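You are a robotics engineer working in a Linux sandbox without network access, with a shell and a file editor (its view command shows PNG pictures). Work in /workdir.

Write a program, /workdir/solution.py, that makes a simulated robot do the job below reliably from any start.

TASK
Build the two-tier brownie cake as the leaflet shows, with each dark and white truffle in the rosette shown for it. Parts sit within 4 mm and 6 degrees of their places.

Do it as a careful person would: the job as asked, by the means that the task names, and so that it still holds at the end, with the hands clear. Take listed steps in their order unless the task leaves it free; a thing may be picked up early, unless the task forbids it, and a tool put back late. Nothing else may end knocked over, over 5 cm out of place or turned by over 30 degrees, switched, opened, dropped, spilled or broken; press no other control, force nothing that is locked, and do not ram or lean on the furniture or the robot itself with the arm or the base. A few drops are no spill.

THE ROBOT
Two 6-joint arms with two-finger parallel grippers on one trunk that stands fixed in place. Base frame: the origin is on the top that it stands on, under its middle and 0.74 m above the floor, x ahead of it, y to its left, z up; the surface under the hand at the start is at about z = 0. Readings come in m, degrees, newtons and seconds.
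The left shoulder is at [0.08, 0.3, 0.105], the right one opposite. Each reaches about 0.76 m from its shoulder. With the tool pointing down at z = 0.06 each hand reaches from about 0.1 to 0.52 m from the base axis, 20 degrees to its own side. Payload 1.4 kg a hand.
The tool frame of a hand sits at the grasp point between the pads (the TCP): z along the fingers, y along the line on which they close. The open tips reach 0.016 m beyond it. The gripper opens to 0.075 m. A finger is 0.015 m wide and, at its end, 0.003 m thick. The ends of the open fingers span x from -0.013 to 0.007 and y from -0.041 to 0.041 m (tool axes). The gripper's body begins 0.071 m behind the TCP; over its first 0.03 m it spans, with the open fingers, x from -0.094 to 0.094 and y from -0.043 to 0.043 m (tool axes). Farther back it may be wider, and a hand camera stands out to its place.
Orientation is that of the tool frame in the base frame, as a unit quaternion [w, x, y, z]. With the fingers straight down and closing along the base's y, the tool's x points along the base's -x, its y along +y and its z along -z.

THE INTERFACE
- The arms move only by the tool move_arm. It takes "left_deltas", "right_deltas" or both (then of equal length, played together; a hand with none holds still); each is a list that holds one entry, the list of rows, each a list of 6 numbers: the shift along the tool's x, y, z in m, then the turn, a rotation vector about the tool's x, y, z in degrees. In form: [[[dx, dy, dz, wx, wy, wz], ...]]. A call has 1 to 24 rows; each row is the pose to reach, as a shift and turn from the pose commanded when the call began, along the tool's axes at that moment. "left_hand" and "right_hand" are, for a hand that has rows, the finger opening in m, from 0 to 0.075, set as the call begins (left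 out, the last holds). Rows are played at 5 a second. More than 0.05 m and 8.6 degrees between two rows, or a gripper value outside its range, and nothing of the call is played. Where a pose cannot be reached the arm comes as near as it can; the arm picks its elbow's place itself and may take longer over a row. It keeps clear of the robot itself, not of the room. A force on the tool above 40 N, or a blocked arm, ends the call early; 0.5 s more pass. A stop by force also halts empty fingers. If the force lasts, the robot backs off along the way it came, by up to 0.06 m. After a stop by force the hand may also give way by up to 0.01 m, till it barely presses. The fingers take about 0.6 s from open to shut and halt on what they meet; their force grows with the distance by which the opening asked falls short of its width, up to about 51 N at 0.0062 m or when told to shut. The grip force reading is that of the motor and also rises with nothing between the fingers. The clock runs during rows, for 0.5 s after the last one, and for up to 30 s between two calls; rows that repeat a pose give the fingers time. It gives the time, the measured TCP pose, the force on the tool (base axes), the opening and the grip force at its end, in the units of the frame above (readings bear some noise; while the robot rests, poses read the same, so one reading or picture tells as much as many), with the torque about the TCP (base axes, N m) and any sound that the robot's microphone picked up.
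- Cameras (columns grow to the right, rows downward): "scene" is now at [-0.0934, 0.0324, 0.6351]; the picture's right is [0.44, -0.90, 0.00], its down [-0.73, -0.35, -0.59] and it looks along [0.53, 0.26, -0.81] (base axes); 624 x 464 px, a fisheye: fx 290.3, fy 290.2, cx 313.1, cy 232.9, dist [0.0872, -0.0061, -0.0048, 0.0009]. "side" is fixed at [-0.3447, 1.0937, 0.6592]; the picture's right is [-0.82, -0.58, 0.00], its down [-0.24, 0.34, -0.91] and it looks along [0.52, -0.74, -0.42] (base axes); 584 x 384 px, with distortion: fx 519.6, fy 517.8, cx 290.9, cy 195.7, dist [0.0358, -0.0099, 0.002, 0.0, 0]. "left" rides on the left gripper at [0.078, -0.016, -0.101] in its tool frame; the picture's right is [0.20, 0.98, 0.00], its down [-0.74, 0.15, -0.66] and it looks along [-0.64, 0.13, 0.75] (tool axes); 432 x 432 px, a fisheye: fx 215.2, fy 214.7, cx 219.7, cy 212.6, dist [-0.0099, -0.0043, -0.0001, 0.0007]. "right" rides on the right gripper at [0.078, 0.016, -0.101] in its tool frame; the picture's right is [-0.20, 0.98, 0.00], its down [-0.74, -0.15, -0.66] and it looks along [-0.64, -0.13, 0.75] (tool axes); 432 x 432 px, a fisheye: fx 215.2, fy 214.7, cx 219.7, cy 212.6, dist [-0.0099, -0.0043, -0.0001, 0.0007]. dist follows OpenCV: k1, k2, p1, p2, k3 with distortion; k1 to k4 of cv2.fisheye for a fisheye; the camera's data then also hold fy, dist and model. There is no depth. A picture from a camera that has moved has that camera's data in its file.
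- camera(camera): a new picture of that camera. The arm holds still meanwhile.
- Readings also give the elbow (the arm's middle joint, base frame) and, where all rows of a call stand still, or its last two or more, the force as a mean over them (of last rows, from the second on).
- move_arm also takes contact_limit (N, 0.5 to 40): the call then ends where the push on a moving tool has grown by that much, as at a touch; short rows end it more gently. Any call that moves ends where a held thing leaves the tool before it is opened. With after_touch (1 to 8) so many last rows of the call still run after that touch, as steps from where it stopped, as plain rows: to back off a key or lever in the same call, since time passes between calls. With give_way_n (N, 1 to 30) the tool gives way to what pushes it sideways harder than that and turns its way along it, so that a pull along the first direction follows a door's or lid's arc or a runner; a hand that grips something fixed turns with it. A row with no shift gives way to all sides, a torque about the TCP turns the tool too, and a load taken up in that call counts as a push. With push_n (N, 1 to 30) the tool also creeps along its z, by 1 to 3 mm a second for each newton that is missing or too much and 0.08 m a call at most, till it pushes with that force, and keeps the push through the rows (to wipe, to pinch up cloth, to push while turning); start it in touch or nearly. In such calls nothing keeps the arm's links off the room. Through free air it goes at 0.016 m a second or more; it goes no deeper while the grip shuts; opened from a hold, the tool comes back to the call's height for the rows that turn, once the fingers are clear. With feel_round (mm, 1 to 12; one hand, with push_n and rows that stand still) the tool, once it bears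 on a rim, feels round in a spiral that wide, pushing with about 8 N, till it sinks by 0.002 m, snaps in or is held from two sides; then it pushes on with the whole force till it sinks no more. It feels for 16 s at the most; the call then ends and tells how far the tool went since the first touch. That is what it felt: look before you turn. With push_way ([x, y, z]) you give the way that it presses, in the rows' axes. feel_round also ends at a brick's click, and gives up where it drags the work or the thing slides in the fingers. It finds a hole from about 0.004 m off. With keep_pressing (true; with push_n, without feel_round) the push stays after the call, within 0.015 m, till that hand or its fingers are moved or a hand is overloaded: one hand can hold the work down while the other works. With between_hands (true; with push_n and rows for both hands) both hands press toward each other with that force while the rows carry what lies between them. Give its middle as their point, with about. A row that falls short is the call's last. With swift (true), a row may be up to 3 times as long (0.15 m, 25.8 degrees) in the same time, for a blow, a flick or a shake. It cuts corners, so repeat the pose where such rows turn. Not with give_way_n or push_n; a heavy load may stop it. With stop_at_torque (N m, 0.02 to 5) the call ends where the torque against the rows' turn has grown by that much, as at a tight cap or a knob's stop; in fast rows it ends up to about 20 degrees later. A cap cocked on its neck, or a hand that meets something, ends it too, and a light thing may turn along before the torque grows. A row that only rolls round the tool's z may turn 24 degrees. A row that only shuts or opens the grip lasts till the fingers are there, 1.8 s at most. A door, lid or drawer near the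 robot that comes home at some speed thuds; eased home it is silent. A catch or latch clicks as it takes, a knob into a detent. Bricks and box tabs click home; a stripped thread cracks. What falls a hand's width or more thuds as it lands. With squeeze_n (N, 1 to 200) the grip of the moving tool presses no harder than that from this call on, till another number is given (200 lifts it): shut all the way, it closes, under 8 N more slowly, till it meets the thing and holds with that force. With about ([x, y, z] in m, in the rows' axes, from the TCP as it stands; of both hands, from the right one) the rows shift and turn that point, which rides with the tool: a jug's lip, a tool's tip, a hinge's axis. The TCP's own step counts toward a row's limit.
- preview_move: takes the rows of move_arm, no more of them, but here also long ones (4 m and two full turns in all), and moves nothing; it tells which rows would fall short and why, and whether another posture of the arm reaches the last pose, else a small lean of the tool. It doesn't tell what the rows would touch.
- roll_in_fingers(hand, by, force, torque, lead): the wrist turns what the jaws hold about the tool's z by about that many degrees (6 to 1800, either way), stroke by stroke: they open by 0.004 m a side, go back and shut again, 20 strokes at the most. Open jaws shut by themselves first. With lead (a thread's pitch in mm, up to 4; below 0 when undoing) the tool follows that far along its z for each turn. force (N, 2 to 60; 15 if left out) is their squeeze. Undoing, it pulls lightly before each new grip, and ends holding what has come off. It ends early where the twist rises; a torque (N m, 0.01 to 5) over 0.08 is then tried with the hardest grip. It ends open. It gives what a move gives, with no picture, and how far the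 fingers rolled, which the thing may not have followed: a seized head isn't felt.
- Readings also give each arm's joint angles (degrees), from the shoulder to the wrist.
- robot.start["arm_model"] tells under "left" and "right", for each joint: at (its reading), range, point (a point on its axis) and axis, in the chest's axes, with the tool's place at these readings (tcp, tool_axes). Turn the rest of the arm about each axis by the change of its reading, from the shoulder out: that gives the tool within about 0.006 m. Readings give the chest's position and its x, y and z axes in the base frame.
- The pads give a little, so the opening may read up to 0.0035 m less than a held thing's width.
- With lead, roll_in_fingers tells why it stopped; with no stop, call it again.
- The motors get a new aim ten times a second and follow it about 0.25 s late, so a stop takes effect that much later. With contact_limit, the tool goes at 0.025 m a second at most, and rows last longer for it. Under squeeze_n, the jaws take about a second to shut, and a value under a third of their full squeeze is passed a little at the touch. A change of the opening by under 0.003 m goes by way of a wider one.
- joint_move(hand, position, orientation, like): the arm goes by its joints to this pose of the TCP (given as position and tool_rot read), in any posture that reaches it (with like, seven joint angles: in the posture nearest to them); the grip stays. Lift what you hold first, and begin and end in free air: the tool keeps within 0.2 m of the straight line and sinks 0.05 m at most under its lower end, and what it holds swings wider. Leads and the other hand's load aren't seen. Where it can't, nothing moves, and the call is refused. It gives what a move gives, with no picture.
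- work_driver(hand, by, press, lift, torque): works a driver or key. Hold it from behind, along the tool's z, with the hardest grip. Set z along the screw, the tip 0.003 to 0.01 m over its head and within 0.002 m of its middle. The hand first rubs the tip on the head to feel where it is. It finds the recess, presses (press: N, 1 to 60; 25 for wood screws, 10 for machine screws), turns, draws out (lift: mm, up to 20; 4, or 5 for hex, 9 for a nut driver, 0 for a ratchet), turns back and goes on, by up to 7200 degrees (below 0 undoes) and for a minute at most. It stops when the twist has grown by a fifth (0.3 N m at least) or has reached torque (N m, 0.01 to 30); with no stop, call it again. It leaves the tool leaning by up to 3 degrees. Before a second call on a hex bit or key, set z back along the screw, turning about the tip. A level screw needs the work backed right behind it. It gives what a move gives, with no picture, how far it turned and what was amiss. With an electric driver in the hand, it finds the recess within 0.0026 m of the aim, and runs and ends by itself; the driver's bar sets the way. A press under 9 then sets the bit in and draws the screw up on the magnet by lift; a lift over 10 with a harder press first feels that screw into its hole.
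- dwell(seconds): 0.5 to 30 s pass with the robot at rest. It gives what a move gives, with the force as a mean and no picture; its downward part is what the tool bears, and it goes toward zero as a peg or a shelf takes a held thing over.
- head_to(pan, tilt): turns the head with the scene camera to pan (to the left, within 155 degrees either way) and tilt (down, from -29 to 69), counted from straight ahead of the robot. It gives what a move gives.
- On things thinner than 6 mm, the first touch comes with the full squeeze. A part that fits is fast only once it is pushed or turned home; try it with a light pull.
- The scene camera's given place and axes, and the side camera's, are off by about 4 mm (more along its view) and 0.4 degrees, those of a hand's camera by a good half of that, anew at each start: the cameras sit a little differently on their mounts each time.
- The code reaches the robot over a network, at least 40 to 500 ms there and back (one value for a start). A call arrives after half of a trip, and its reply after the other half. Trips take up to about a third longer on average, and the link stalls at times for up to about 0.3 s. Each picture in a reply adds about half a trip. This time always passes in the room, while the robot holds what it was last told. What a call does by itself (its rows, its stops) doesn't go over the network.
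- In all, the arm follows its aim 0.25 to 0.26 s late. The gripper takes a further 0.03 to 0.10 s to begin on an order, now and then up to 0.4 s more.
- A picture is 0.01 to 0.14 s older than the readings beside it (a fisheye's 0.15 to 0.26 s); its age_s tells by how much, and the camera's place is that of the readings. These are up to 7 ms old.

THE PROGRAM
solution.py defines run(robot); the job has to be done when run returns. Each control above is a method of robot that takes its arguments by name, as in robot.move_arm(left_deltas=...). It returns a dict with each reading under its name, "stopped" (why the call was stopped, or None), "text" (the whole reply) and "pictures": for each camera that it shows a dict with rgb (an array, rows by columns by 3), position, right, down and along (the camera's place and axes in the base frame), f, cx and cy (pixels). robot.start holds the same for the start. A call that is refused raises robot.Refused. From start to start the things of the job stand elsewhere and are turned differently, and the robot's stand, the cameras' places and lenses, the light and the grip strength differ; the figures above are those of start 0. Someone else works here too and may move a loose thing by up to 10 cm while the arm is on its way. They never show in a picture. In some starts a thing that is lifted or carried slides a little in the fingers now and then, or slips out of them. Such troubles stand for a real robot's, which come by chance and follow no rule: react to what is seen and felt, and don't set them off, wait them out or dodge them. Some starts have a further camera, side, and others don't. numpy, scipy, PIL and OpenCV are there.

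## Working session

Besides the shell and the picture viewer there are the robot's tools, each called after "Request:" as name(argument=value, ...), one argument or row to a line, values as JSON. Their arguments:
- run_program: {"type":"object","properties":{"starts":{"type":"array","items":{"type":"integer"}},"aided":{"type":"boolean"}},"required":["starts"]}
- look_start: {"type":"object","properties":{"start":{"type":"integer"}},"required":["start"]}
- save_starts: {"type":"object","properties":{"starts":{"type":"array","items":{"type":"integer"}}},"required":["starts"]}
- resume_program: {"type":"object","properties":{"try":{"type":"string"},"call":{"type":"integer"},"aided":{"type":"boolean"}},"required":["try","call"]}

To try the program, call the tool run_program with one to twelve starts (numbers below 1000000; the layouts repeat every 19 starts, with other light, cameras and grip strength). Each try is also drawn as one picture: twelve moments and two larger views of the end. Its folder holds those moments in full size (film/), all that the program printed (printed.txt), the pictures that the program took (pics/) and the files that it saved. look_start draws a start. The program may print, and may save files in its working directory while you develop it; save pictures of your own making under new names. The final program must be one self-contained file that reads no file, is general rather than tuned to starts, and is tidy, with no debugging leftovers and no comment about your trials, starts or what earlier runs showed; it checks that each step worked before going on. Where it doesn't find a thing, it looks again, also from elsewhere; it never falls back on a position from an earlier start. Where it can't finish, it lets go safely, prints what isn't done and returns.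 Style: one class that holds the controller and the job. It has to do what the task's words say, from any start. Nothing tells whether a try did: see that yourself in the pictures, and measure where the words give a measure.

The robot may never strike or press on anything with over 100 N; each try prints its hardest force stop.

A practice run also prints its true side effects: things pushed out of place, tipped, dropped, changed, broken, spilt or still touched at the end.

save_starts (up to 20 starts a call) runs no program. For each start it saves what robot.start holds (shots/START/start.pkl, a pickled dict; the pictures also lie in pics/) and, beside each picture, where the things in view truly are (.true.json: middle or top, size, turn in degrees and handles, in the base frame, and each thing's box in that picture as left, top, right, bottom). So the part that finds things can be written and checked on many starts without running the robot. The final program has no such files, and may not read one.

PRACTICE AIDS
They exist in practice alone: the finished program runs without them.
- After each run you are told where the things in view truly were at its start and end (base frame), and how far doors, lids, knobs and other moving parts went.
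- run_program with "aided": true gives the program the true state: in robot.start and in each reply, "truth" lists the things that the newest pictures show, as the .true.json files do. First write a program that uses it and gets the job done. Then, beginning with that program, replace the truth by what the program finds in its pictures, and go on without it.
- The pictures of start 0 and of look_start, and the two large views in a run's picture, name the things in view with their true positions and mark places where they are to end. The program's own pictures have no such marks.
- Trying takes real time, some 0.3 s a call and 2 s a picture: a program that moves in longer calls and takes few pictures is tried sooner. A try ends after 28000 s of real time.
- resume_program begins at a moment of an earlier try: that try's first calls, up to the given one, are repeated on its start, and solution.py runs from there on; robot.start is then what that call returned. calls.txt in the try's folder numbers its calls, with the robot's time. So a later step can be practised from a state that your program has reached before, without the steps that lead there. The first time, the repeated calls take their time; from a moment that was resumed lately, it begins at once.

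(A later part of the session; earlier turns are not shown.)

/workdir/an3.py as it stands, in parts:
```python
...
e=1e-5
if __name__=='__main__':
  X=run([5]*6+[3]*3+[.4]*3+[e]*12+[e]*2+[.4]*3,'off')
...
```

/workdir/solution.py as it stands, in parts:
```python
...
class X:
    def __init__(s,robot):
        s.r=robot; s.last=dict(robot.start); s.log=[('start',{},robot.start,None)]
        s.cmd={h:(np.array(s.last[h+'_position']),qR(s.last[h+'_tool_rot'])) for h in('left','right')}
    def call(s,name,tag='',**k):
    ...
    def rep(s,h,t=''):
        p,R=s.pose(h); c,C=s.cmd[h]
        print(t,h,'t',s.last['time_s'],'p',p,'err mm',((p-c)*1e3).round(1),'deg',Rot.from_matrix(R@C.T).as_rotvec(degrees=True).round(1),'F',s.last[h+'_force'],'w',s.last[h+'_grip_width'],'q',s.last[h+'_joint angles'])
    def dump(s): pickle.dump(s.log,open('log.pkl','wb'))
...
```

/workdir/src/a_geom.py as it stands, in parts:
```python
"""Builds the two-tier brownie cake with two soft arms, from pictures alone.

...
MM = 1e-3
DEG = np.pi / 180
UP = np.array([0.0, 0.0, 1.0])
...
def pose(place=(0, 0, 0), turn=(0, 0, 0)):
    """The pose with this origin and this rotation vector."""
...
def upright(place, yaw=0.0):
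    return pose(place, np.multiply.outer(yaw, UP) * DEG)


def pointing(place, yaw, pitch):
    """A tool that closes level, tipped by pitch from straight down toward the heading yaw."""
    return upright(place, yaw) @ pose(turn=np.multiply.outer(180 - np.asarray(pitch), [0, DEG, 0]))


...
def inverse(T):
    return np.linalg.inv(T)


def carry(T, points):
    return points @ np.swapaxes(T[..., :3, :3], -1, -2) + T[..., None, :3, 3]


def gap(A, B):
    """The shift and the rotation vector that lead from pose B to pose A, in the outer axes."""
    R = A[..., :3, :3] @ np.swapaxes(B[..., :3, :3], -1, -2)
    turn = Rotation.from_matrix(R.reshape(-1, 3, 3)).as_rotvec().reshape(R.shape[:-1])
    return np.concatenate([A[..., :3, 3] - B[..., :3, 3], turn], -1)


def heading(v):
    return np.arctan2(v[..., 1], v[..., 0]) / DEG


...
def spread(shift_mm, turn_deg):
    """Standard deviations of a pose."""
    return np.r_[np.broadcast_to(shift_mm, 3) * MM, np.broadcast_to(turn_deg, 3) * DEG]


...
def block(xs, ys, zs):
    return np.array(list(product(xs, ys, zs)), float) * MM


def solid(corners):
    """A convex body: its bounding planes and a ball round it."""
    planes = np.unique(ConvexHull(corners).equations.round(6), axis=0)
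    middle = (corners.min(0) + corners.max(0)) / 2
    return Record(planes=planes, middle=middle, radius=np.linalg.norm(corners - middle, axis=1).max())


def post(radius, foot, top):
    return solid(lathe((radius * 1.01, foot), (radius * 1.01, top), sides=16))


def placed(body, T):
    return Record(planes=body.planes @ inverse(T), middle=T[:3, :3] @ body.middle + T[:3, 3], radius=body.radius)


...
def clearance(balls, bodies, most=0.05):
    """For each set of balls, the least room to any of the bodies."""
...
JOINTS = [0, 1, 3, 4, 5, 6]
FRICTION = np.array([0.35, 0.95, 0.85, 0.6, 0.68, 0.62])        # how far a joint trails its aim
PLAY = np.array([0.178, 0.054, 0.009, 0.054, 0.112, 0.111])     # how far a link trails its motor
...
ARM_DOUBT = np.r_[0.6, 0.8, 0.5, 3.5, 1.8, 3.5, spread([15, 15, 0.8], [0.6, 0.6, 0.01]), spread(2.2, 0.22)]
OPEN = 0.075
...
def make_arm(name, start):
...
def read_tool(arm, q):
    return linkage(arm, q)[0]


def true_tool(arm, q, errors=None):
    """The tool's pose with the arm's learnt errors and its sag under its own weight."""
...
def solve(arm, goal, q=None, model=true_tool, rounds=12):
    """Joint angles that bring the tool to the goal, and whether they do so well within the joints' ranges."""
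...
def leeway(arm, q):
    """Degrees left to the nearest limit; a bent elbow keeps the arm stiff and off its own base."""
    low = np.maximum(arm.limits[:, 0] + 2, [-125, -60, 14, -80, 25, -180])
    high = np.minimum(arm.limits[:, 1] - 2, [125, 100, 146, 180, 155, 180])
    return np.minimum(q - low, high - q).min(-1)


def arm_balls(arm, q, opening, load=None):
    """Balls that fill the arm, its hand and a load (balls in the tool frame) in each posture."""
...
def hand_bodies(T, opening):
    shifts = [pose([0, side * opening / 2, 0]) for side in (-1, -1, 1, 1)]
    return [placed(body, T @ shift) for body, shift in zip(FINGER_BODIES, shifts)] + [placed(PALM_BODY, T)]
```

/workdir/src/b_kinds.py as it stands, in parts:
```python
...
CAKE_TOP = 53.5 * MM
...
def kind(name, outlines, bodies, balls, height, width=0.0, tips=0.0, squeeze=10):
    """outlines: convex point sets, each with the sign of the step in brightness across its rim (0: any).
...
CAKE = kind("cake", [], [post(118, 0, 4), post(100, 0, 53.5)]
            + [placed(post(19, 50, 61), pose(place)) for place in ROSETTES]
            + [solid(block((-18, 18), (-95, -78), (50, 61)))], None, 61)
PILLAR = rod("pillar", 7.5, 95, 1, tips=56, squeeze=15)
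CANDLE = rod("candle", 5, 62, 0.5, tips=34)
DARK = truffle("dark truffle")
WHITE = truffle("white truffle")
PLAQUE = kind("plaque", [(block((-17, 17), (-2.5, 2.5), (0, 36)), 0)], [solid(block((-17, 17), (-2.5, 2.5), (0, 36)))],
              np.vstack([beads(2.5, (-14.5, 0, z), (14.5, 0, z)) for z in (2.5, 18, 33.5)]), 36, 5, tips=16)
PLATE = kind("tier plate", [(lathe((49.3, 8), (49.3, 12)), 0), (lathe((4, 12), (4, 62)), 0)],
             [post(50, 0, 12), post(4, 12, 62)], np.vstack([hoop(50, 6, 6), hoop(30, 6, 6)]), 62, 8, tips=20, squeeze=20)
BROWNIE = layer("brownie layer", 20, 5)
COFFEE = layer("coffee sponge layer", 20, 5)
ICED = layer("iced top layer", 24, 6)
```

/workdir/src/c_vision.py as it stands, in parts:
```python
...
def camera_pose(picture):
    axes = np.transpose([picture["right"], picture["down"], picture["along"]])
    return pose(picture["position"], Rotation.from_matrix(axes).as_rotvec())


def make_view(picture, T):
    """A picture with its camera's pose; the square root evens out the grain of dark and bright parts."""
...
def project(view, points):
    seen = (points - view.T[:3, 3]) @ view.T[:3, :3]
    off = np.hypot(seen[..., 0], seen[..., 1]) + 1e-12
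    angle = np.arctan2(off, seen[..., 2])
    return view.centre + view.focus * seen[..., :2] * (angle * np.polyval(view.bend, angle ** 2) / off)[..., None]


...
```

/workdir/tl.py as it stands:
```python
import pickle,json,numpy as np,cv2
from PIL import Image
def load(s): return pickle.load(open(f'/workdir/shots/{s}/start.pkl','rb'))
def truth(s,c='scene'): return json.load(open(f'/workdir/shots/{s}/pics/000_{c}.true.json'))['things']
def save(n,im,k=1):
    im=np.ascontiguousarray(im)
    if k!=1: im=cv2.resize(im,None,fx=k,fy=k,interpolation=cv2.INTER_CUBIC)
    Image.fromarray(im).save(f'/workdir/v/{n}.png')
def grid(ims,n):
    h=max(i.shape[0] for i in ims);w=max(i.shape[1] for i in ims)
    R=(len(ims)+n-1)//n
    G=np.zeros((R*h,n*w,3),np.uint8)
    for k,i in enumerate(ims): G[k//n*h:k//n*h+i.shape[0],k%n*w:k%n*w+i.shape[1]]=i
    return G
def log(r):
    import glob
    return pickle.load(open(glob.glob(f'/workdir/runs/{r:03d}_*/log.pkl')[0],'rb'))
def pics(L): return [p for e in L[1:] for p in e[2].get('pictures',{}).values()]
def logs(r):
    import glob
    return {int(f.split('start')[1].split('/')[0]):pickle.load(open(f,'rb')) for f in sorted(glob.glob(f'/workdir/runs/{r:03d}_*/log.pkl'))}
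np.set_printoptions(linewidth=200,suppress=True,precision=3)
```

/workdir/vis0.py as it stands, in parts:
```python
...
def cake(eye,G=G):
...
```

```bash
cd /workdir/src; cat > e_motion.py <<'E'

# ------------------------------------------------------------------ the controller and the job

class Trouble(Exception):
    """A step did not work; the caller looks again and tries anew."""


class CakeBuilder:
    def __init__(self, robot):
        self.robot = robot
        self.random = np.random.default_rng(0)
        self.arms = [make_arm(name, robot.start) for name in ("left", "right")]
        for arm in self.arms:
            arm.aim, arm.synced, arm.mount, arm.calibrated = None, False, None, False
        self.note(robot.start)
        self.scene_errors = np.zeros(6)
        self.doubt = np.diag(np.r_[ARM_DOUBT, ARM_DOUBT, spread(5, 0.45), CAKE_LOST] ** 2)
        self.cake = None
        self.things = []
        self.fixtures = {"pole": placed(post(50, 0, 700), pose([-0.02, 0, 0]))}

    # -------------------------------------------------------------- readings

    def call(self, control, **arguments):
        reply = getattr(self.robot, control)(**arguments)
        self.note(reply)
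        return reply

    def note(self, reply):
        for arm in self.arms:
            if f"{arm.name}_position" in reply:
                turn = Rotation.from_quat(np.roll(reply[f"{arm.name}_tool_rot"], -1)).as_rotvec()
                arm.angles = list(reply[f"{arm.name}_joint angles"])
                arm.width = reply[f"{arm.name}_grip_width"]
                self.locate(arm, pose(reply[f"{arm.name}_position"], turn))

    def locate(self, arm, reading):
        """Works out the links' angles from the tool's pose as it is read."""
        arm.reading = reading
        motors = solve(arm, reading, np.array(arm.angles)[JOINTS], read_tool, 4)[0]
        arm.aim = arm.aim if arm.synced else motors
        lead = arm.aim - motors
        arm.slack = np.where(np.abs(lead) > 0.2, np.sign(lead) * PLAY, arm.slack)
        arm.q = motors - arm.slack

    def tool(self, arm):
        return true_tool(arm, arm.q)

    def other(self, arm):
        return self.arms[arm is self.arms[0]]

    # -------------------------------------------------------------- moving

    def sync(self, arm):
        """Rows count from the pose last commanded; a move by joints makes that pose known."""
        aim = arm.q + arm.slack
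        T = read_tool(arm, aim)
        self.call("joint_move", hand=arm.name, position=T[:3, 3].tolist(), like=arm.angles,
                  orientation=np.roll(Rotation.from_matrix(T[:3, :3]).as_quat(), 1).tolist())
        arm.aim, arm.synced = aim, True
        self.locate(arm, arm.reading)

    def play(self, arm, aims, opening=None, **options):
        """Sends the motors through these aims, one row each, or more where a step is long."""
        if opening is not None:
            arm.opening = float(np.clip(opening, 0, OPEN))
            options[f"{arm.name}_hand"] = arm.opening
        aims = np.vstack([arm.aim, aims])
        poses = read_tool(arm, aims)
        steps = gap(poses[1:], poses[:-1])
        counts = 1 + np.maximum(np.linalg.norm(steps[:, :3], axis=1) / 0.046, np.linalg.norm(steps[:, 3:], axis=1) / 0.14)
        aims = np.vstack([np.linspace(a, b, int(n) + 1)[1:] for a, b, n in zip(aims, aims[1:], counts)])
        for first in range(0, len(aims), 24):
            part = aims[first:first + 24]
            rows = gap(inverse(read_tool(arm, arm.aim)) @ read_tool(arm, part), np.eye(4)) / ([1] * 3 + [DEG] * 3)
            arm.aim = part[-1]
            reply = self.call("move_arm", **{f"{arm.name}_deltas": [rows.tolist()]}, **options)
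            short = [key for key in reply if "out of reach" in key]
            if reply["stopped"] or short:
                arm.synced = False
                self.locate(arm, arm.reading)
                raise Trouble(f"the {arm.name} arm stopped: {reply['stopped'] or reply[short[0]]}")
        return reply

    def drive(self, arm, path, rest=1, **options):
        """Follows the postures, aiming each joint ahead by as much as its friction holds it back."""
        drag = FRICTION + PLAY
        lead, last, aims = arm.aim - arm.q, arm.q, []
        for q in path:
            way = np.sign(q - last) * (np.abs(q - last) > 0.05)
            taut = np.where(lead * way > 0.6 * drag, lead.clip(-1.25 * drag, 1.25 * drag), 0.9 * drag * way)
            lead, last = np.where(way == 0, lead, taut), np.where(way == 0, last, q)
            aims.append(last + lead)
        return self.play(arm, aims + aims[-1:] * rest, **options)

    def slide(self, arm, goal, step=0.012, **options):
        """Moves the tool straight to the goal."""
        start = self.tool(arm)
        way = gap(goal, start)
        count = int(max(np.linalg.norm(way[:3]) / step, np.linalg.norm(way[3:]) / (4 * DEG))) + 1
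        parts = np.linspace(0, 1, count + 1)[1:, None]
        poses = pose(start[:3, 3] + parts * way[:3], parts * way[3:]) @ pose(-start[:3, 3]) @ start
        path, _ = solve(arm, poses, arm.q)
        if leeway(arm, path).min() < min(-1.5, leeway(arm, arm.q) - 0.5):
            raise Trouble(f"the {arm.name} arm cannot reach there")
        return self.drive(arm, path, **options)

    def settle(self, arm, goal, point=(0, 0, 0), within=0.5 * MM, tries=4):
        """Creeps on until this point of the tool is where the goal puts it; height matters least."""
        for _ in range(tries):
            miss = carry(goal, np.array([point]))[0] - carry(self.tool(arm), np.array([point]))[0]
            if np.linalg.norm(miss * [1, 1, 0.5]) < within:
                break
            self.slide(arm, goal, rest=0)

    def set_fingers(self, arm, opening, rows=3, **options):
        """Opens or shuts the fingers with the motors at ease, so that the hand does not spring."""
        return self.play(arm, [arm.q + arm.slack] * rows, opening, **options)

    # -------------------------------------------------------------- finding a way

    def bodies(self, *but):
        loose = [thing for thing in self.things if thing.T is not None and not any(thing is one for one in but)
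                 and not any(thing is arm.held for arm in self.arms)]
        return [placed(body, thing.T) for thing in loose for body in thing.kind.bodies]

    def room(self, arm, q, opening, load=None, but=(), alone=False):
        """The least room round the arm in each of the postures q."""
        balls = arm_balls(arm, q, opening, load)
        room = np.minimum(clearance(balls, self.bodies(*but) + list(self.fixtures.values())),
                          (balls[..., 2] - balls[..., 3])[..., 2:].min(-1))
        if not alone:
            mate = arm_balls(self.other(arm), self.other(arm).q, OPEN)
            mate, own = mate[mate[:, 3] > 0.012], balls[..., balls.reshape((-1,) + balls.shape[-2:])[0, :, 3] > 0.012, :]
            apart = np.linalg.norm(own[..., None, :3] - mate[:, :3], axis=-1) - own[..., 3:] - mate[:, 3]
            room = np.minimum(room, apart.min((-1, -2)) - 0.02)
        return room

    def load(self, sort, grip):
        return np.c_[carry(grip, sort.balls[:, :3]), sort.balls[:, 3]]

    def travel(self, arm, goal, opening=None):
        """Takes the arm to the posture goal along the shortest way found that keeps clear of everything."""
        if not arm.synced:
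            self.sync(arm)
        load = self.load(arm.held.kind, arm.grip) if arm.held else None
        wide = max(arm.width, opening or 0)
        weights = np.array([1, 1.2, 1, 0.7, 0.6, 0.5])
        ends = self.room(arm, np.array([arm.q, goal]), wide, load)

        def trace(corners, step):
            run = np.r_[0, np.cumsum(np.linalg.norm(np.diff(corners, axis=0) * weights, axis=1) + 1e-6)]
            at = run[-1] * step(run[-1])
            return np.stack([np.interp(at, run, column) for column in corners.T], 1), at

        def is_clear(corners, margin):
            for spacing in (8, 1.5):
                path, at = trace(corners, lambda length: np.linspace(0, 1, int(length / spacing) + 2))
                needed = np.minimum(margin, np.minimum(ends[0] + at * 0.8 * MM, ends[1] + (at[-1] - at) * 0.8 * MM))
                if (self.room(arm, path, wide, load) < needed - 1.5 * MM).any():
                    return False
            return True

        raises = np.array([[0, -a, a * k, -a * m, 0, 0] for a in (6, 13, 22, 34) for k, m in ((0, 0), (0.7, 0.3))] + [[0] * 6])
        plain = [np.array([arm.q, arm.q + a, goal + b, goal]) for a, b in product(raises, raises)]
        odd = [np.array([arm.q, arm.q + a, (arm.q + goal) / 2 + c, goal + b, goal]) for a, b, c in zip(
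            self.random.choice(raises, 150), self.random.choice(raises, 150),
            self.random.normal([0, -25, 10, -15, 0, 0], [25, 15, 20, 20, 10, 20], (150, 6)))]
        for margin, ways in ((0.025, plain), (0.025, odd), (0.012, plain + odd)):
            ways = [way for way in ways if leeway(arm, way).min() >= min(0, leeway(arm, way[[0, -1]]).min())]
            for way in sorted(ways, key=lambda way: np.linalg.norm(np.diff(way, axis=0) * weights, axis=1).sum()):
                if is_clear(way, margin):
                    path, _ = trace(way, lambda length: (1 - np.cos(np.linspace(0, np.pi, int(length / 3.2) + 3)[1:])) / 2)
                    return self.drive(arm, path, opening=opening)
        raise Trouble(f"no clear way for the {arm.name} arm")

    def park(self, arm):
        if np.abs(arm.q - PARKED).max() > 4:
            self.travel(arm, PARKED)

    def go(self, arm, q, opening=None):
        self.park(self.other(arm))
        self.travel(arm, q, opening)

E
cat >> a_geom.py <<'E'

PARKED = np.array([-12.0, -42, 128, 45, 90, 0])
E
cat > f_look.py <<'E'
    # -------------------------------------------------------------- looking

    def eye(self, arm, source, errors):
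        """A camera's true pose: a hand camera's from the arm's posture, the scene camera's from its given pose."""
        if arm is None:
            return source @ pose(errors[..., :3], errors[..., 3:])
        return true_tool(arm, source, errors) @ arm.mount @ pose(errors[..., 12:15], errors[..., 15:])

    def look(self, arm=None):
        """A view from this arm's hand, or from the head."""
        name = arm.name if arm else "scene"
        picture = self.call("camera", camera=name)["pictures"][name]
        given = camera_pose(picture)
        if arm:
            arm.mount = inverse(arm.reading) @ given if arm.mount is None else arm.mount
            self.locate(arm, given @ inverse(arm.mount))
        view = make_view(picture, given)
        view.arm, view.source = arm, arm.q if arm else given
        self.refresh(view)
        for mate in self.arms:
            if mate is not arm:
                balls = arm_balls(mate, mate.q, mate.width)
                distances = np.linalg.norm(balls[:, :3] - view.T[:3, 3], axis=1)
                sizes = view.focus[0] * (balls[:, 3] + (0.008 if mate.calibrated else 0.02)) / distances
                for pixel, size in zip(project(view, balls[:, :3]), sizes):
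                    cv2.circle(view.blind, tuple(pixel.clip(-5000, 5000).astype(int).tolist()), int(size) + 1, 1, -1)
        return view

    def refresh(self, view):
        arm = view.arm
        view.T = self.eye(arm, view.source, arm.errors if arm else self.scene_errors)
        if arm:
            view.tool = true_tool(arm, view.source)
            view.bodies = hand_bodies(view.tool, arm.width)

    def learn(self, view, fit):
        """A Kalman step on the errors of the arms and cameras and on the cake's place, from one view of the cake."""
        left, right = self.arms
        state = np.r_[left.errors, right.errors, self.scene_errors, self.cake.T[:2, 3], heading(self.cake.T[:3, 0]) * DEG]
        size = len(ARM_DOUBT)
        own = slice(0, size) if view.arm is left else slice(size, 2 * size) if view.arm else slice(2 * size, 2 * size + 6)
        seen = inverse(view.T) @ fit.T

        def cake_at(x):
            return upright(x[..., -3:] * [1, 1, 0], x[..., -1] / DEG)

        def misfit(x):
            return gap(self.eye(view.arm, view.source, x[..., own]) @ seen, cake_at(x))

        noise = np.linalg.inv(fit.info + np.eye(6)) + np.diag(spread(0.35, 0.1) ** 2)
        for doubt in (self.doubt, self.doubt + np.diag(np.r_[np.zeros(len(state) - 3), CAKE_LOST ** 2])):
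            x = state
            for _ in range(3):
                slope = (misfit(x + 1e-5 * np.eye(len(x))) - misfit(x)).T / 1e-5
                surprise = -misfit(x) - slope @ (state - x)
                expected = slope @ doubt @ slope.T + noise
                gain = doubt @ slope.T @ np.linalg.inv(expected)
                x = state + gain @ surprise
            if surprise @ np.linalg.solve(expected, surprise) < 40:
                self.doubt = doubt - gain @ expected @ gain.T
                left.errors, right.errors, self.scene_errors = x[:size], x[size:2 * size], x[2 * size:-3]
                self.cake.T = cake_at(x)
                self.refresh(view)
                fit.T = view.T @ seen
                return True
        return False

    def see_cake(self, view, rough=False):
        """Finds the cake in the view and learns from it; returns its pose as this view shows it, or None."""
        held = [placed(body, self.tool(arm) @ arm.grip) for arm in self.arms if arm.held for body in arm.held.kind.bodies]
        bodies = self.bodies(self.cake) + held
        search = dict(doubt=spread(30, 6), reach=40, spins=(-7.5, -5, -2.5, 0, 2.5, 5, 7.5))
        for how in [search] if rough else [dict(doubt=spread([5, 5, 2], [0.6, 0.6, 3]), reach=8), search]:
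            fit = match([view], CAKE, self.cake.T, bodies=bodies, **how)
            if fit.score > 0.5 and fit.share > 0.12 and self.learn(view, fit):
                steady = match([view], CAKE, self.cake.T, spread([2, 2, 0.7], [0.15, 0.15, 1]), bodies)
                return steady.T if steady.score > 0.5 else fit.T
        return None

    def viewpoints(self, arm, target, distances, pitches=range(0, 61, 10)):
        """The postures, clear of everything, from which the hand's camera has the target before the fingertips."""
        turns, pitches, distances = np.array(list(product(range(-90, 91, 15), pitches, distances))).T
        poses = pointing(target, heading(target - arm.points[0]) + turns, pitches) @ pose(-np.outer(distances, UP) - [0.035, 0, 0])
        q, good = solve(arm, poses)
        good[good] = self.room(arm, q[good], OPEN, alone=True) > (0.03 if arm.calibrated else 0.045)
        return Record(q=q[good], turns=turns[good], pitches=pitches[good], distances=distances[good])

    def calibrate(self, arm):
        """Learns the arm's errors by viewing the cake from several sides."""
        wishes = [(0, 20, 0.12), (-60, 10, 0.11), (60, 10, 0.11), (45, 40, 0.12), (0, 0, 0.09), (-45, 40, 0.12), (0, 40, 0.2)]
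        seen = 0
        for turn, pitch, distance in wishes + wishes[:3]:
            spots = self.viewpoints(arm, self.cake.T[:3, 3] + CAKE_TOP * UP, (0.09, 0.11, 0.13, 0.16, 0.2, 0.25, 0.32))
            if seen == len(wishes) or not len(spots.q):
                break
            cost = np.abs(spots.turns - turn) / 2 + np.abs(spots.pitches - pitch) + np.abs(spots.distances - distance) * 400
            self.go(arm, spots.q[cost.argmin()], OPEN)
            if self.see_cake(self.look(arm), rough=seen < 3) is None:
                self.survey()
            else:
                seen += 1
                arm.calibrated = seen >= 3

E
cat >> b_kinds.py <<'E'
CAKE_LOST = np.array([0.05, 0.05, 0.5])     # doubt about x, y and yaw of a cake that may have been moved
E
cd ..; cat > dev_base.py <<'E'


# ================================================================== DEV
import pickle, time, traceback
np.set_printoptions(linewidth=200, suppress=True, precision=2)
NAMES = {'glazed brownie cake': CAKE, 'cake pillar': PILLAR, 'tier plate': PLATE, 'brownie layer': BROWNIE, 'coffee sponge layer': COFFEE,
         'iced top layer': ICED, 'pink candle': CANDLE, 'chocolate plaque': PLAQUE, 'dark truffle': DARK, 'white truffle': WHITE}
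LOG = []
_match = match
def match(views, sort, guess, doubt, bodies=(), reach=0, spins=(0,), pivot=None, margin=1.5 * MM):
    r = _match(views, sort, guess, doubt, bodies, reach, spins, pivot, margin)
    LOG.append(('match', dict(views=[(v.id, v.T.copy(), v.bodies) for v in views], kind=sort.name, guess=guess, doubt=doubt, bodies=list(bodies), reach=reach, spins=spins,
                              pivot=pivot, margin=margin, T=r.T.copy(), score=r.score, share=r.share, swell=getattr(r, 'swell', 0))))
    return r
def true_things(reply):
    out = []
    for t in reply.get('truth') or []:
        if t['name'] in NAMES:
            c = np.array(t['centre']); out.append((NAMES[t['name']], upright([c[0], c[1], t['foot_top_z'][0]], t['yaw']), t))
    return out
class Dev(CakeBuilder):
    calls = 0; clock = 0; truth = []
    def call(self, control, **k):
        r = super().call(control, **k); self.calls += 1; self.clock = r.get('time_s', self.clock)
        if 'truth' in r: self.truth = true_things(r)
        LOG.append(('call', dict(n=self.calls, control=control, args=k, reply={a: b for a, b in r.items() if a not in ('pictures', 'text')},
                                 arms=[dict(q=a.q.copy(), aim=a.aim.copy(), tool=self.tool(a), errors=a.errors.copy(), grip=a.grip) for a in self.arms])))
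        return r
    def look(self, arm=None):
        v = super().look(arm); v.id = self.calls
        LOG.append(('view', dict(id=v.id, rgb=v.rgb, blind=np.packbits(v.blind), T=v.T.copy(), focus=v.focus, centre=v.centre, bend=v.bend, arm=arm and arm.name, source=v.source,
                                 tool=getattr(v, 'tool', None), width=arm and arm.width, truth=[t[2] for t in self.truth], mount=arm and arm.mount)))
        return v
    def say(self, *a): print('[%d %.0fs]' % (self.calls, self.clock), *a)
    def dump(self): pickle.dump(LOG, open('log.pkl', 'wb'))
def run(robot):
    b = Exp(robot); t = time.process_time()
    try: b.job()
    except Exception: print(traceback.format_exc()[-1500:])
    b.say('cpu', round(time.process_time() - t)); b.dump()
E
cat > dev_truth.py <<'E'
class Tru(Dev):
    def survey(self):
        for a in self.arms: self.park(a)
        if not self.things:
            self.call('head_to', pan=0, tilt=54)
        v = self.look()
        if not self.things:
            seen = true_things(self.robot.start) + self.truth
            for k, T, t in seen:
                if not any(x.kind is k and np.linalg.norm(x.T[:3, 3] - T[:3, 3]) < .01 for x in self.things):
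                    self.things.append(Record(kind=k, T=T, done=False))
            self.cake = [t for t in self.things if t.kind is CAKE][0]
            P = np.mean([t.T[:3, 3] for t in self.things if t.kind is PILLAR], 0); C = [t.T[:3, 3] for t in self.things if t.kind is CANDLE][0]
            self.fixtures['rack'] = placed(solid(block((-18, 18), (-70, 70), (0, 24))), pose(P * [1, 1, 0]))
            self.fixtures['holder'] = placed(solid(block((-17, 17), (-17, 17), (0, 24))), pose(C * [1, 1, 0]))
            self.fixtures['holder2'] = placed(solid(block((-12, 12), (-73, -17), (0, 14))), pose(C * [1, 1, 0]))
            self.fixtures['leaflet'] = placed(solid(np.vstack([block((100, 250), (-490, -30), (0,)), block((170, 180), (-490, -30), (260,))])), pose(P * [1, 1, 0]))
        else:
            for k, T, t in self.truth:
                c = [x for x in self.things if x.kind is k and not x.done]
                if c and T[2, 3] < .01:
                    x = min(c, key=lambda x: np.linalg.norm(x.T[:3, 3] - T[:3, 3]) if x.T is not None else .2)
                    if x.T is None or np.linalg.norm(x.T[:3, 3] - T[:3, 3]) > .008: self.say('moved', k.name, T[:3, 3] * 1e3); x.T = T
        r = self.see_cake(v); self.say('scene cake', None if r is None else r[:3, 3] * 1e3, len(self.things))
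E
cat > x1.py <<'E'
class Exp(Tru):
    def job(self):
        self.survey()
        for arm in self.arms:
            self.calibrate(arm); self.say(arm.name, arm.errors[:6], arm.errors[[6,7,8,12,13,14]] * 1e3, 'cake', self.cake.T[:2, 3] * 1e3, heading(self.cake.T[:3, 0]))
            self.say('sd', np.sqrt(np.diag(self.doubt))[18 * (arm.side < 0):][[0,1,2,3,4,5,6,7,8,12,13,14]] * ([1] * 6 + [1e3] * 6))
        done = set()
        for t in sorted(self.things, key=lambda t: t.T[1, 3]):
            if t.kind is CAKE or t.kind.name in done: continue
            done.add(t.kind.name)
            arm = self.arms[int(t.T[1, 3] < 0)]
            for turn, pitch in ((-45, 10), (45, 10), (0, 50)):
                s = self.viewpoints(arm, t.T[:3, 3] + UP * t.kind.height / 2, (.04, .06, .08, .11, .15))
                if not len(s.q): continue
                self.go(arm, s.q[(np.abs(s.turns - turn) / 2 + np.abs(s.pitches - pitch) + s.distances * 300).argmin()])
                v = self.look(arm); m = match([v], t.kind, t.T, spread([6, 6, 1], [.3, .3, 2]), self.bodies(t) + list(self.fixtures.values()), reach=12)
                self.say(t.kind.name, gap(m.T, t.T)[:3] * 1e3, 'score %.2f share %.2f' % (m.score, m.share))
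        for a in self.arms: self.park(a)
E
cat > mk.sh <<'E'
#!/bin/bash
cd /workdir; cat src/[a-z]_*.py "$@" > solution.py; python -c "import ast;ast.parse(open('/workdir/solution.py').read())"
E
chmod +x mk.sh; ./mk.sh dev_base.py dev_truth.py x1.py
cat > fake.py <<'E'
# crude offline stand-in to catch coding errors: perfect kinematics with dead band, black pictures
import sys,pickle; exec(open('/workdir/solution.py').read())
import tl
class Fake:
    class Refused(Exception): pass
    def __init__(s,n):
        s.start=tl.load(n); s.start['truth']=tl.truth(n); s.A={h:make_arm(h,s.start) for h in('left','right')}; s.q={h:np.array(s.start[h+'_joint angles'])[JOINTS] for h in s.A}; s.aim=dict(s.q); s.w={h:.075 for h in s.A}; s.t=0
        s.m={h:inverse(read_tool(s.A[h],s.q[h]))@camera_pose(s.start['pictures'][h]) for h in s.A}
    def rep(s):
        r=dict(stopped=None,time_s=s.t)
        for h in s.A:
            T=read_tool(s.A[h],s.q[h]); r[h+'_position']=T[:3,3]; r[h+'_tool_rot']=np.roll(Rotation.from_matrix(T[:3,:3]).as_quat(),1); r[h+'_joint angles']=np.insert(s.q[h],2,0).tolist(); r[h+'_grip_width']=s.w[h]
        return r
    def to(s,h,T):
        s.aim[h]=solve(s.A[h],T,s.aim[h],read_tool)[0]; s.q[h]=s.q[h].clip(s.aim[h]-FRICTION,s.aim[h]+FRICTION); s.t+=.2
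    def joint_move(s,hand,position,orientation,like): s.to(hand,pose(position,Rotation.from_quat(np.roll(orientation,-1)).as_rotvec())); return s.rep()
    def head_to(s,**k): return s.rep()
    def move_arm(s,**k):
        for h in s.A:
            if h+'_deltas' in k:
                T=read_tool(s.A[h],s.aim[h]); s.w[h]=k.get(h+'_hand',s.w[h])
                for r in k[h+'_deltas'][0]: s.to(h,T@pose(r[:3],np.array(r[3:])*DEG))
        return s.rep()
    def camera(s,camera):
        p=dict(s.start['pictures'][camera])
        if camera!='scene': T=read_tool(s.A[camera],s.q[camera])@s.m[camera]; p.update(position=T[:3,3],right=T[:3,0],down=T[:3,1],along=T[:3,2])
        return dict(pictures={camera:p},truth=s.start['truth'])
if __name__=='__main__':
    import os; os.chdir('/tmp'); run(Fake(int(sys.argv[1])))
E
time python fake.py 0 | tail -30
```

```text
[128 308s] right [0. 0. 0. 0. 0. 0.] [0. 0. 0. 0. 0. 0.] cake [281.76  151.624] -97.96926035321681
[128 308s] sd [ 0.6  0.8  0.5  3.5  1.8  3.5 15.  15.   0.8  2.2  2.2  2.2]
[131 317s] coffee sponge layer [ 5.075 -9.672  0.155] score 0.10 share 1.00
[133 321s] coffee sponge layer [5.218 1.94  0.093] score 0.08 share 1.00
[136 329s] coffee sponge layer [ 9.491 -1.626  0.705] score 0.15 share 1.00
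[138 333s] plaque [10.624  2.196  0.074] score 0.24 share 0.57
[141 338s] plaque [-5.549  8.205  0.071] score 0.39 share 0.57
[144 345s] plaque [-15.309   8.592  -0.743] score 0.27 share 0.67
[147 350s] iced top layer [ 6.386 -4.614  0.113] score 0.11 share 1.00
[149 354s] iced top layer [4.251 5.909 0.11 ] score 0.12 share 1.00
[151 359s] iced top layer [-8.102 10.289 -0.737] score 0.14 share 1.00
[154 365s] candle [5.515 1.428 0.052] score 0.19 share 0.63
[156 370s] candle [-2.802  1.917  0.002] score 0.17 share 0.63
[159 376s] candle [0.113 4.667 0.102] score 0.19 share 0.64
[162 384s] white truffle [13.511  3.177  0.154] score 0.21 share 1.00
[164 388s] white truffle [-3.017 13.214  0.132] score 0.24 share 1.00
[166 392s] white truffle [ 1.749 -1.732  0.033] score 0.09 share 0.82
[168 395s] dark truffle [ 2.789 12.523  0.002] score 0.19 share 1.00
[170 399s] dark truffle [-5.973 12.617  0.147] score 0.24 share 1.00
[172 404s] dark truffle [ 1.518 -0.647  0.04 ] score 0.06 share 1.00
[175 411s] brownie layer [5.343 9.029 0.126] score 0.10 share 1.00
[177 415s] brownie layer [-9.069  5.006  0.127] score 0.10 share 1.00
[180 421s] brownie layer [-7.468 14.37   0.418] score 0.10 share 1.00
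[184 432s] pillar [0. 0. 0.] score 0.00 share 0.72
[186 436s] pillar [-0.  0.  0.] score 0.00 share 0.72
[189 442s] pillar [0. 0. 0.] score 0.00 share 0.73
[191 447s] tier plate [-7.777 -6.756  0.109] score 0.08 share 1.00
[193 451s] tier plate [ 7.78  -7.749  0.021] score 0.07 share 1.00
[196 457s] tier plate [ 1.797 -2.248 -0.485] score 0.06 share 1.00
[197 459s] cpu 23
real	0m18.868s
user	0m23.146s
sys	0m0.540s
```

Request:
run_program(
  starts=[0,12,14],
  aided=true,
)

```text
start 0: the program ran to its end; ended at 256 s after 95 calls; force stops 0; side effects: none; picture: runs/009_start0/film.png
truly, at the start (base frame, m): glazed brownie cake middle [0.278, 0.141, 0.031], turned -98.0 degrees; cake pillar middle [0.46, 0.46, 0.052], turned -90.0 degrees; cake pillar middle [0.46, 0.415, 0.052], turned -90.0 degrees; cake pillar middle [0.46, 0.37, 0.052], turned -90.0 degrees; tier plate middle [0.352, 0.395, 0.031], turned -60.0 degrees; brownie layer middle [0.222, 0.36, 0.01], turned -162.0 degrees; coffee sponge layer middle [0.491, -0.322, 0.01], turned -63.0 degrees; iced top layer middle [0.316, -0.224, 0.013], turned -119.0 degrees; pink candle middle [0.385, -0.195, 0.039], turned -90.0 degrees; chocolate plaque middle [0.385, -0.244, 0.022], turned -90.0 degrees; dark truffle middle [0.323, -0.133, 0.011], turned 53.0 degrees; white truffle middle [0.438, -0.174, 0.011], turned 134.0 degrees; dark truffle middle [0.397, -0.024, 0.011], turned -97.0 degrees; white truffle middle [0.533, -0.089, 0.011], turned -69.0 degrees; dark truffle middle [0.255, -0.026, 0.011], turned -95.0 degrees; white truffle middle [0.108, -0.089, 0.011], turned 138.0 degrees
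truly, at the end (base frame, m): glazed brownie cake middle [0.278, 0.141, 0.031], turned -98.0 degrees; cake pillar middle [0.46, 0.46, 0.052], turned -90.0 degrees; cake pillar middle [0.46, 0.415, 0.052], turned -90.0 degrees; cake pillar middle [0.46, 0.37, 0.052], turned -90.0 degrees; tier plate middle [0.352, 0.395, 0.031], turned -60.0 degrees; brownie layer middle [0.222, 0.36, 0.01], turned -162.0 degrees; coffee sponge layer middle [0.491, -0.322, 0.01], turned -63.0 degrees; iced top layer middle [0.316, -0.224, 0.013], turned -119.0 degrees; pink candle middle [0.385, -0.195, 0.039], turned -90.0 degrees; chocolate plaque middle [0.385, -0.244, 0.022], turned -90.0 degrees; dark truffle middle [0.323, -0.133, 0.011], turned 53.0 degrees; white truffle middle [0.438, -0.174, 0.011], turned 134.0 degrees; dark truffle middle [0.397, -0.024, 0.011], turned -97.0 degrees; white truffle middle [0.533, -0.089, 0.011], turned -69.0 degrees; dark truffle middle [0.255, -0.026, 0.011], turned -95.0 degrees; white truffle middle [0.108, -0.089, 0.011], turned 138.0 degrees
1 -0.51  0.42  0.71  2.15] [ 4.24  6.36  0.12 -2.69  1.13  1.87] cake [281.16 147.77] -97.63009422706831
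[41 108s] sd [0.36 0.41 0.25 0.24 0.12 0.34 5.37 5.21 0.75 0.64 1.02 0.45]
[44 117s] coffee sponge layer [4.03 2.47 3.12] score 0.95 share 1.00
[46 123s] coffee sponge layer [6.01 6.97 2.76] score 0.94 share 1.00
[49 132s] coffee sponge layer [11.77  4.91  4.95] score 0.91 share 1.00
[51 138s] plaque [ 7.15  2.72 -0.21] score 0.78 share 0.58
[54 145s] plaque [-4.99  0.27 -0.01] score 0.65 share 0.57
[57 153s] plaque [12.73  9.93  1.53] score 1.00 share 0.62
[60 160s] iced top layer [ 7.55  5.   -0.34] score 0.80 share 1.00
[62 166s] iced top layer [ 6.51 10.86 -0.36] score 0.79 share 1.00
[64 172s] iced top layer [13.53  7.47  1.53] score 0.77 share 1.00
[67 180s] candle [10.4   2.49  0.37] score 1.00 share 0.62
[69 186s] candle [ 3.    5.89 -0.08] score 0.80 share 0.64
[72 194s] candle [ 1.45  5.47 -0.28] score 0.87 share 0.63
[75 203s] white truffle [8.39 2.61 0.13] score 0.84 share 1.00
[78 210s] white truffle [3.89 9.92 0.2 ] score 0.47 share 1.00
[81 218s] white truffle [19.73 12.09  1.96] score 0.63 share 0.66
[84 226s] dark truffle [9.1  5.52 0.1 ] score 0.80 share 1.00
[87 233s] dark truffle [5.16 8.83 0.37] score 0.48 share 1.00
[89 239s] dark truffle [7.87 7.33 0.19] score 0.71 share 1.00
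[92 247s] brownie layer [2.85 6.5  0.4 ] score 0.92 share 1.00
[94 253s] brownie layer [2.51 8.99 0.04] score 0.82 share 1.00
Traceback (most recent call last):
  File "solution.py", line 826, in run
    try: b.job()
         ~~~~~^^
  File "solution.py", line 867, in job
    self.go(arm, s.q[(np.abs(s.turns - turn) / 2 + np.abs(s.pitches - pitch) + s.distances * 300).argmin()])
    ~~~~~~~^^^^^^^^^^^^^^^^^^^^^^^^^^^^^^^^^^^^^^^^^^^^^^^^^^^^^^^^^^^^^^^^^^^^^^^^^^^^^^^^^^^^^^^^^^^^^^^^^
  File "solution.py", line 684, in go
    self.travel(arm, q, opening)
    ~~~~~~~~~~~^^^^^^^^^^^^^^^^^
  File "solution.py", line 675, in travel
    return self.drive(arm, path, opening=opening)
           ~~~~~~~~~~^^^^^^^^^^^^^^^^^^^^^^^^^^^^
  File "solution.py", line 595, in drive
    return self.play(arm, aims + aims[-1:] * rest, **options)
           ~~~~~~~~~^^^^^^^^^^^^^^^^^^^^^^^^^^^^^^^^^^^^^^^^^
  File "solution.py", line 583, in play
    raise Trouble(f"the {arm.name} arm stopped: {reply['stopped'] or reply[short[0]]}")
<run_path>.Trouble: the left arm stopped: row 10 (row 10: the arm would meet the robot's body; short by 0.002 m and 5.0 degrees)

[95 256s] cpu 10

start 12: the program ran to its end; ended at 126 s after 49 calls; force stops 0; side effects: none; picture: runs/009_start12/film.png
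truly, at the start (base frame, m): glazed brownie cake middle [0.288, 0.103, 0.031], turned -91.0 degrees; cake pillar middle [0.41, 0.41, 0.052], turned -90.0 degrees; cake pillar middle [0.41, 0.365, 0.052], turned -90.0 degrees; cake pillar middle [0.41, 0.32, 0.052], turned -90.0 degrees; tier plate middle [0.533, 0.393, 0.031], turned 82.0 degrees; brownie layer middle [0.221, 0.334, 0.01], turned -99.0 degrees; coffee sponge layer middle [0.223, -0.079, 0.01], turned -166.0 degrees; iced top layer middle [0.34, -0.122, 0.013], turned 73.0 degrees; pink candle middle [0.335, -0.245, 0.039], turned -90.0 degrees; chocolate plaque middle [0.335, -0.294, 0.022], turned -90.0 degrees; dark truffle middle [0.255, -0.161, 0.011], turned 85.0 degrees; white truffle middle [0.249, -0.256, 0.011], turned -166.0 degrees; dark truffle middle [0.255, -0.317, 0.011], turned -56.0 degrees; white truffle middle [0.411, -0.255, 0.011], turned 38.0 degrees; dark truffle middle [0.46, -0.208, 0.011], turned -154.0 degrees; white truffle middle [0.349, -0.052, 0.011], turned -166.0 degrees
truly, at the end (base frame, m): glazed brownie cake middle [0.288, 0.103, 0.031], turned -91.0 degrees; cake pillar middle [0.41, 0.41, 0.052], turned -90.0 degrees; cake pillar middle [0.41, 0.365, 0.052], turned -90.0 degrees; cake pillar middle [0.41, 0.32, 0.052], turned -90.0 degrees; tier plate middle [0.533, 0.393, 0.031], turned 82.0 degrees; brownie layer middle [0.221, 0.334, 0.01], turned -99.0 degrees; coffee sponge layer middle [0.223, -0.079, 0.01], turned -166.0 degrees; iced top layer middle [0.34, -0.122, 0.013], turned 73.0 degrees; pink candle middle [0.335, -0.245, 0.039], turned -90.0 degrees; chocolate plaque middle [0.335, -0.294, 0.022], turned -90.0 degrees; dark truffle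 middle [0.255, -0.161, 0.011], turned 85.0 degrees; white truffle middle [0.249, -0.256, 0.011], turned -166.0 degrees; dark truffle middle [0.255, -0.317, 0.011], turned -56.0 degrees; white truffle middle [0.411, -0.255, 0.011], turned 38.0 degrees; dark truffle middle [0.46, -0.208, 0.011], turned -154.0 degrees; white truffle middle [0.349, -0.052, 0.011], turned -166.0 degrees
[8 20s] scene cake [294.11 108.83  -0.29] 16
[26 63s] left [-0.17 -0.07 -0.44  1.57  0.27  0.88] [11.55  4.19  0.8  -0.84 -1.68  0.94] cake [292.43 108.29] -90.41302888445732
[26 63s] sd [0.38 0.24 0.22 0.19 0.09 0.28 5.34 5.46 0.63 0.59 0.55 0.37]
[43 110s] right [ 0.09 -0.21 -0.91 -0.02 -0.19  1.89] [ 5.2   2.08  0.52 -1.15 -1.65 -1.67] cake [291.92 107.64] -90.49551252145864
[43 110s] sd [0.36 0.39 0.19 0.19 0.12 0.32 5.27 5.19 0.74 0.62 0.74 0.4 ]
[46 118s] dark truffle [ 7.14  1.55 -0.08] score 0.85 share 1.00
[48 123s] dark truffle [9.   4.44 0.03] score 0.82 share 1.00
Traceback (most recent call last):
  File "solution.py", line 826, in run
    try: b.job()
         ~~~~~^^
  File "solution.py", line 867, in job
    self.go(arm, s.q[(np.abs(s.turns - turn) / 2 + np.abs(s.pitches - pitch) + s.distances * 300).argmin()])
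    ~~~~~~~^^^^^^^^^^^^^^^^^^^^^^^^^^^^^^^^^^^^^^^^^^^^^^^^^^^^^^^^^^^^^^^^^^^^^^^^^^^^^^^^^^^^^^^^^^^^^^^^^
  File "solution.py", line 684, in go
    self.travel(arm, q, opening)
    ~~~~~~~~~~~^^^^^^^^^^^^^^^^^
  File "solution.py", line 675, in travel
    return self.drive(arm, path, opening=opening)
           ~~~~~~~~~~^^^^^^^^^^^^^^^^^^^^^^^^^^^^
  File "solution.py", line 595, in drive
    return self.play(arm, aims + aims[-1:] * rest, **options)
           ~~~~~~~~~^^^^^^^^^^^^^^^^^^^^^^^^^^^^^^^^^^^^^^^^^
  File "solution.py", line 583, in play
    raise Trouble(f"the {arm.name} arm stopped: {reply['stopped'] or reply[short[0]]}")
<run_path>.Trouble: the right arm stopped: row 11 (row 11: the arm would meet the robot's body; short by 0.002 m and 4.0 degrees)

[49 126s] cpu 7

start 14: the program ran to its end; ended at 129 s after 49 calls; force stops 0; side effects: none; picture: runs/009_start14/film.png
truly, at the start (base frame, m): glazed brownie cake middle [0.261, 0.144, 0.031], turned -77.0 degrees; cake pillar middle [0.46, 0.46, 0.052], turned -90.0 degrees; cake pillar middle [0.46, 0.415, 0.052], turned -90.0 degrees; cake pillar middle [0.46, 0.37, 0.052], turned -90.0 degrees; tier plate middle [0.268, 0.411, 0.031], turned 99.0 degrees; brownie layer middle [0.55, 0.398, 0.01], turned 89.0 degrees; coffee sponge layer middle [0.267, -0.082, 0.01], turned 78.0 degrees; iced top layer middle [0.489, -0.019, 0.013], turned -158.0 degrees; pink candle middle [0.385, -0.195, 0.039], turned -90.0 degrees; chocolate plaque middle [0.385, -0.244, 0.022], turned -90.0 degrees; dark truffle middle [0.335, -0.185, 0.011], turned -93.0 degrees; white truffle middle [0.273, -0.179, 0.011], turned 32.0 degrees; dark truffle middle [0.286, -0.301, 0.011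], turned -77.0 degrees; white truffle middle [0.541, -0.204, 0.011], turned -66.0 degrees; dark truffle middle [0.464, -0.148, 0.011], turned -145.0 degrees; white truffle middle [0.448, 0.142, 0.011], turned 7.0 degrees
truly, at the end (base frame, m): glazed brownie cake middle [0.261, 0.144, 0.031], turned -77.0 degrees; cake pillar middle [0.46, 0.46, 0.052], turned -90.0 degrees; cake pillar middle [0.46, 0.415, 0.052], turned -90.0 degrees; cake pillar middle [0.46, 0.37, 0.052], turned -90.0 degrees; tier plate middle [0.268, 0.411, 0.031], turned 99.0 degrees; brownie layer middle [0.55, 0.398, 0.01], turned 89.0 degrees; coffee sponge layer middle [0.267, -0.082, 0.01], turned 78.0 degrees; iced top layer middle [0.489, -0.019, 0.013], turned -158.0 degrees; pink candle middle [0.385, -0.195, 0.039], turned -90.0 degrees; chocolate plaque middle [0.385, -0.244, 0.022], turned -90.0 degrees; dark truffle middle [0.335, -0.185, 0.011], turned -93.0 degrees; white truffle middle [0.273, -0.179, 0.011], turned 32.0 degrees; dark truffle middle [0.286, -0.301, 0.011], turned -77.0 degrees; white truffle middle [0.541, -0.204, 0.011], turned -66.0 degrees; dark truffle middle [0.464, -0.148, 0.011], turned -145.0 degrees; white truffle middle [0.448, 0.142, 0.011], turned 7.0 degrees
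[8 18s] scene cake [262.51 142.56   0.18] 16
[25 62s] left [-0.38 -0.52 -0.39  2.11 -0.03 -1.06] [ 9.6  -1.31  0.79 -3.61 -0.93  0.42] cake [260.84 144.23] -76.995260830592
[25 62s] sd [0.39 0.21 0.27 0.22 0.09 0.29 5.33 5.43 0.72 0.59 0.64 0.39]
[42 109s] right [ 0.03 -0.5  -0.73 -0.56 -1.5   4.36] [ 3.16 -5.36 -0.02  0.87 -0.05 -2.74] cake [260.49 144.77] -77.03826724085566
[42 109s] sd [0.37 0.4  0.19 0.19 0.12 0.32 5.42 5.19 0.75 0.63 0.83 0.42]
[45 118s] dark truffle [ 7.97 -1.09 -0.07] score 0.86 share 1.00
[48 125s] dark truffle [ 9.33  2.31 -0.13] score 0.77 share 1.00
Traceback (most recent call last):
  File "solution.py", line 826, in run
    try: b.job()
         ~~~~~^^
  File "solution.py", line 867, in job
    self.go(arm, s.q[(np.abs(s.turns - turn) / 2 + np.abs(s.pitches - pitch) + s.distances * 300).argmin()])
    ~~~~~~~^^^^^^^^^^^^^^^^^^^^^^^^^^^^^^^^^^^^^^^^^^^^^^^^^^^^^^^^^^^^^^^^^^^^^^^^^^^^^^^^^^^^^^^^^^^^^^^^^
  File "solution.py", line 684, in go
    self.travel(arm, q, opening)
    ~~~~~~~~~~~^^^^^^^^^^^^^^^^^
  File "solution.py", line 675, in travel
    return self.drive(arm, path, opening=opening)
           ~~~~~~~~~~^^^^^^^^^^^^^^^^^^^^^^^^^^^^
  File "solution.py", line 595, in drive
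    return self.play(arm, aims + aims[-1:] * rest, **options)
           ~~~~~~~~~^^^^^^^^^^^^^^^^^^^^^^^^^^^^^^^^^^^^^^^^^
  File "solution.py", line 583, in play
    raise Trouble(f"the {arm.name} arm stopped: {reply['stopped'] or reply[short[0]]}")
<run_path>.Trouble: the right arm stopped: row 15 (row 15: the arm would meet the robot's body; short by 0.004 m and 6.0 degrees)

[49 129s] cpu 7
```

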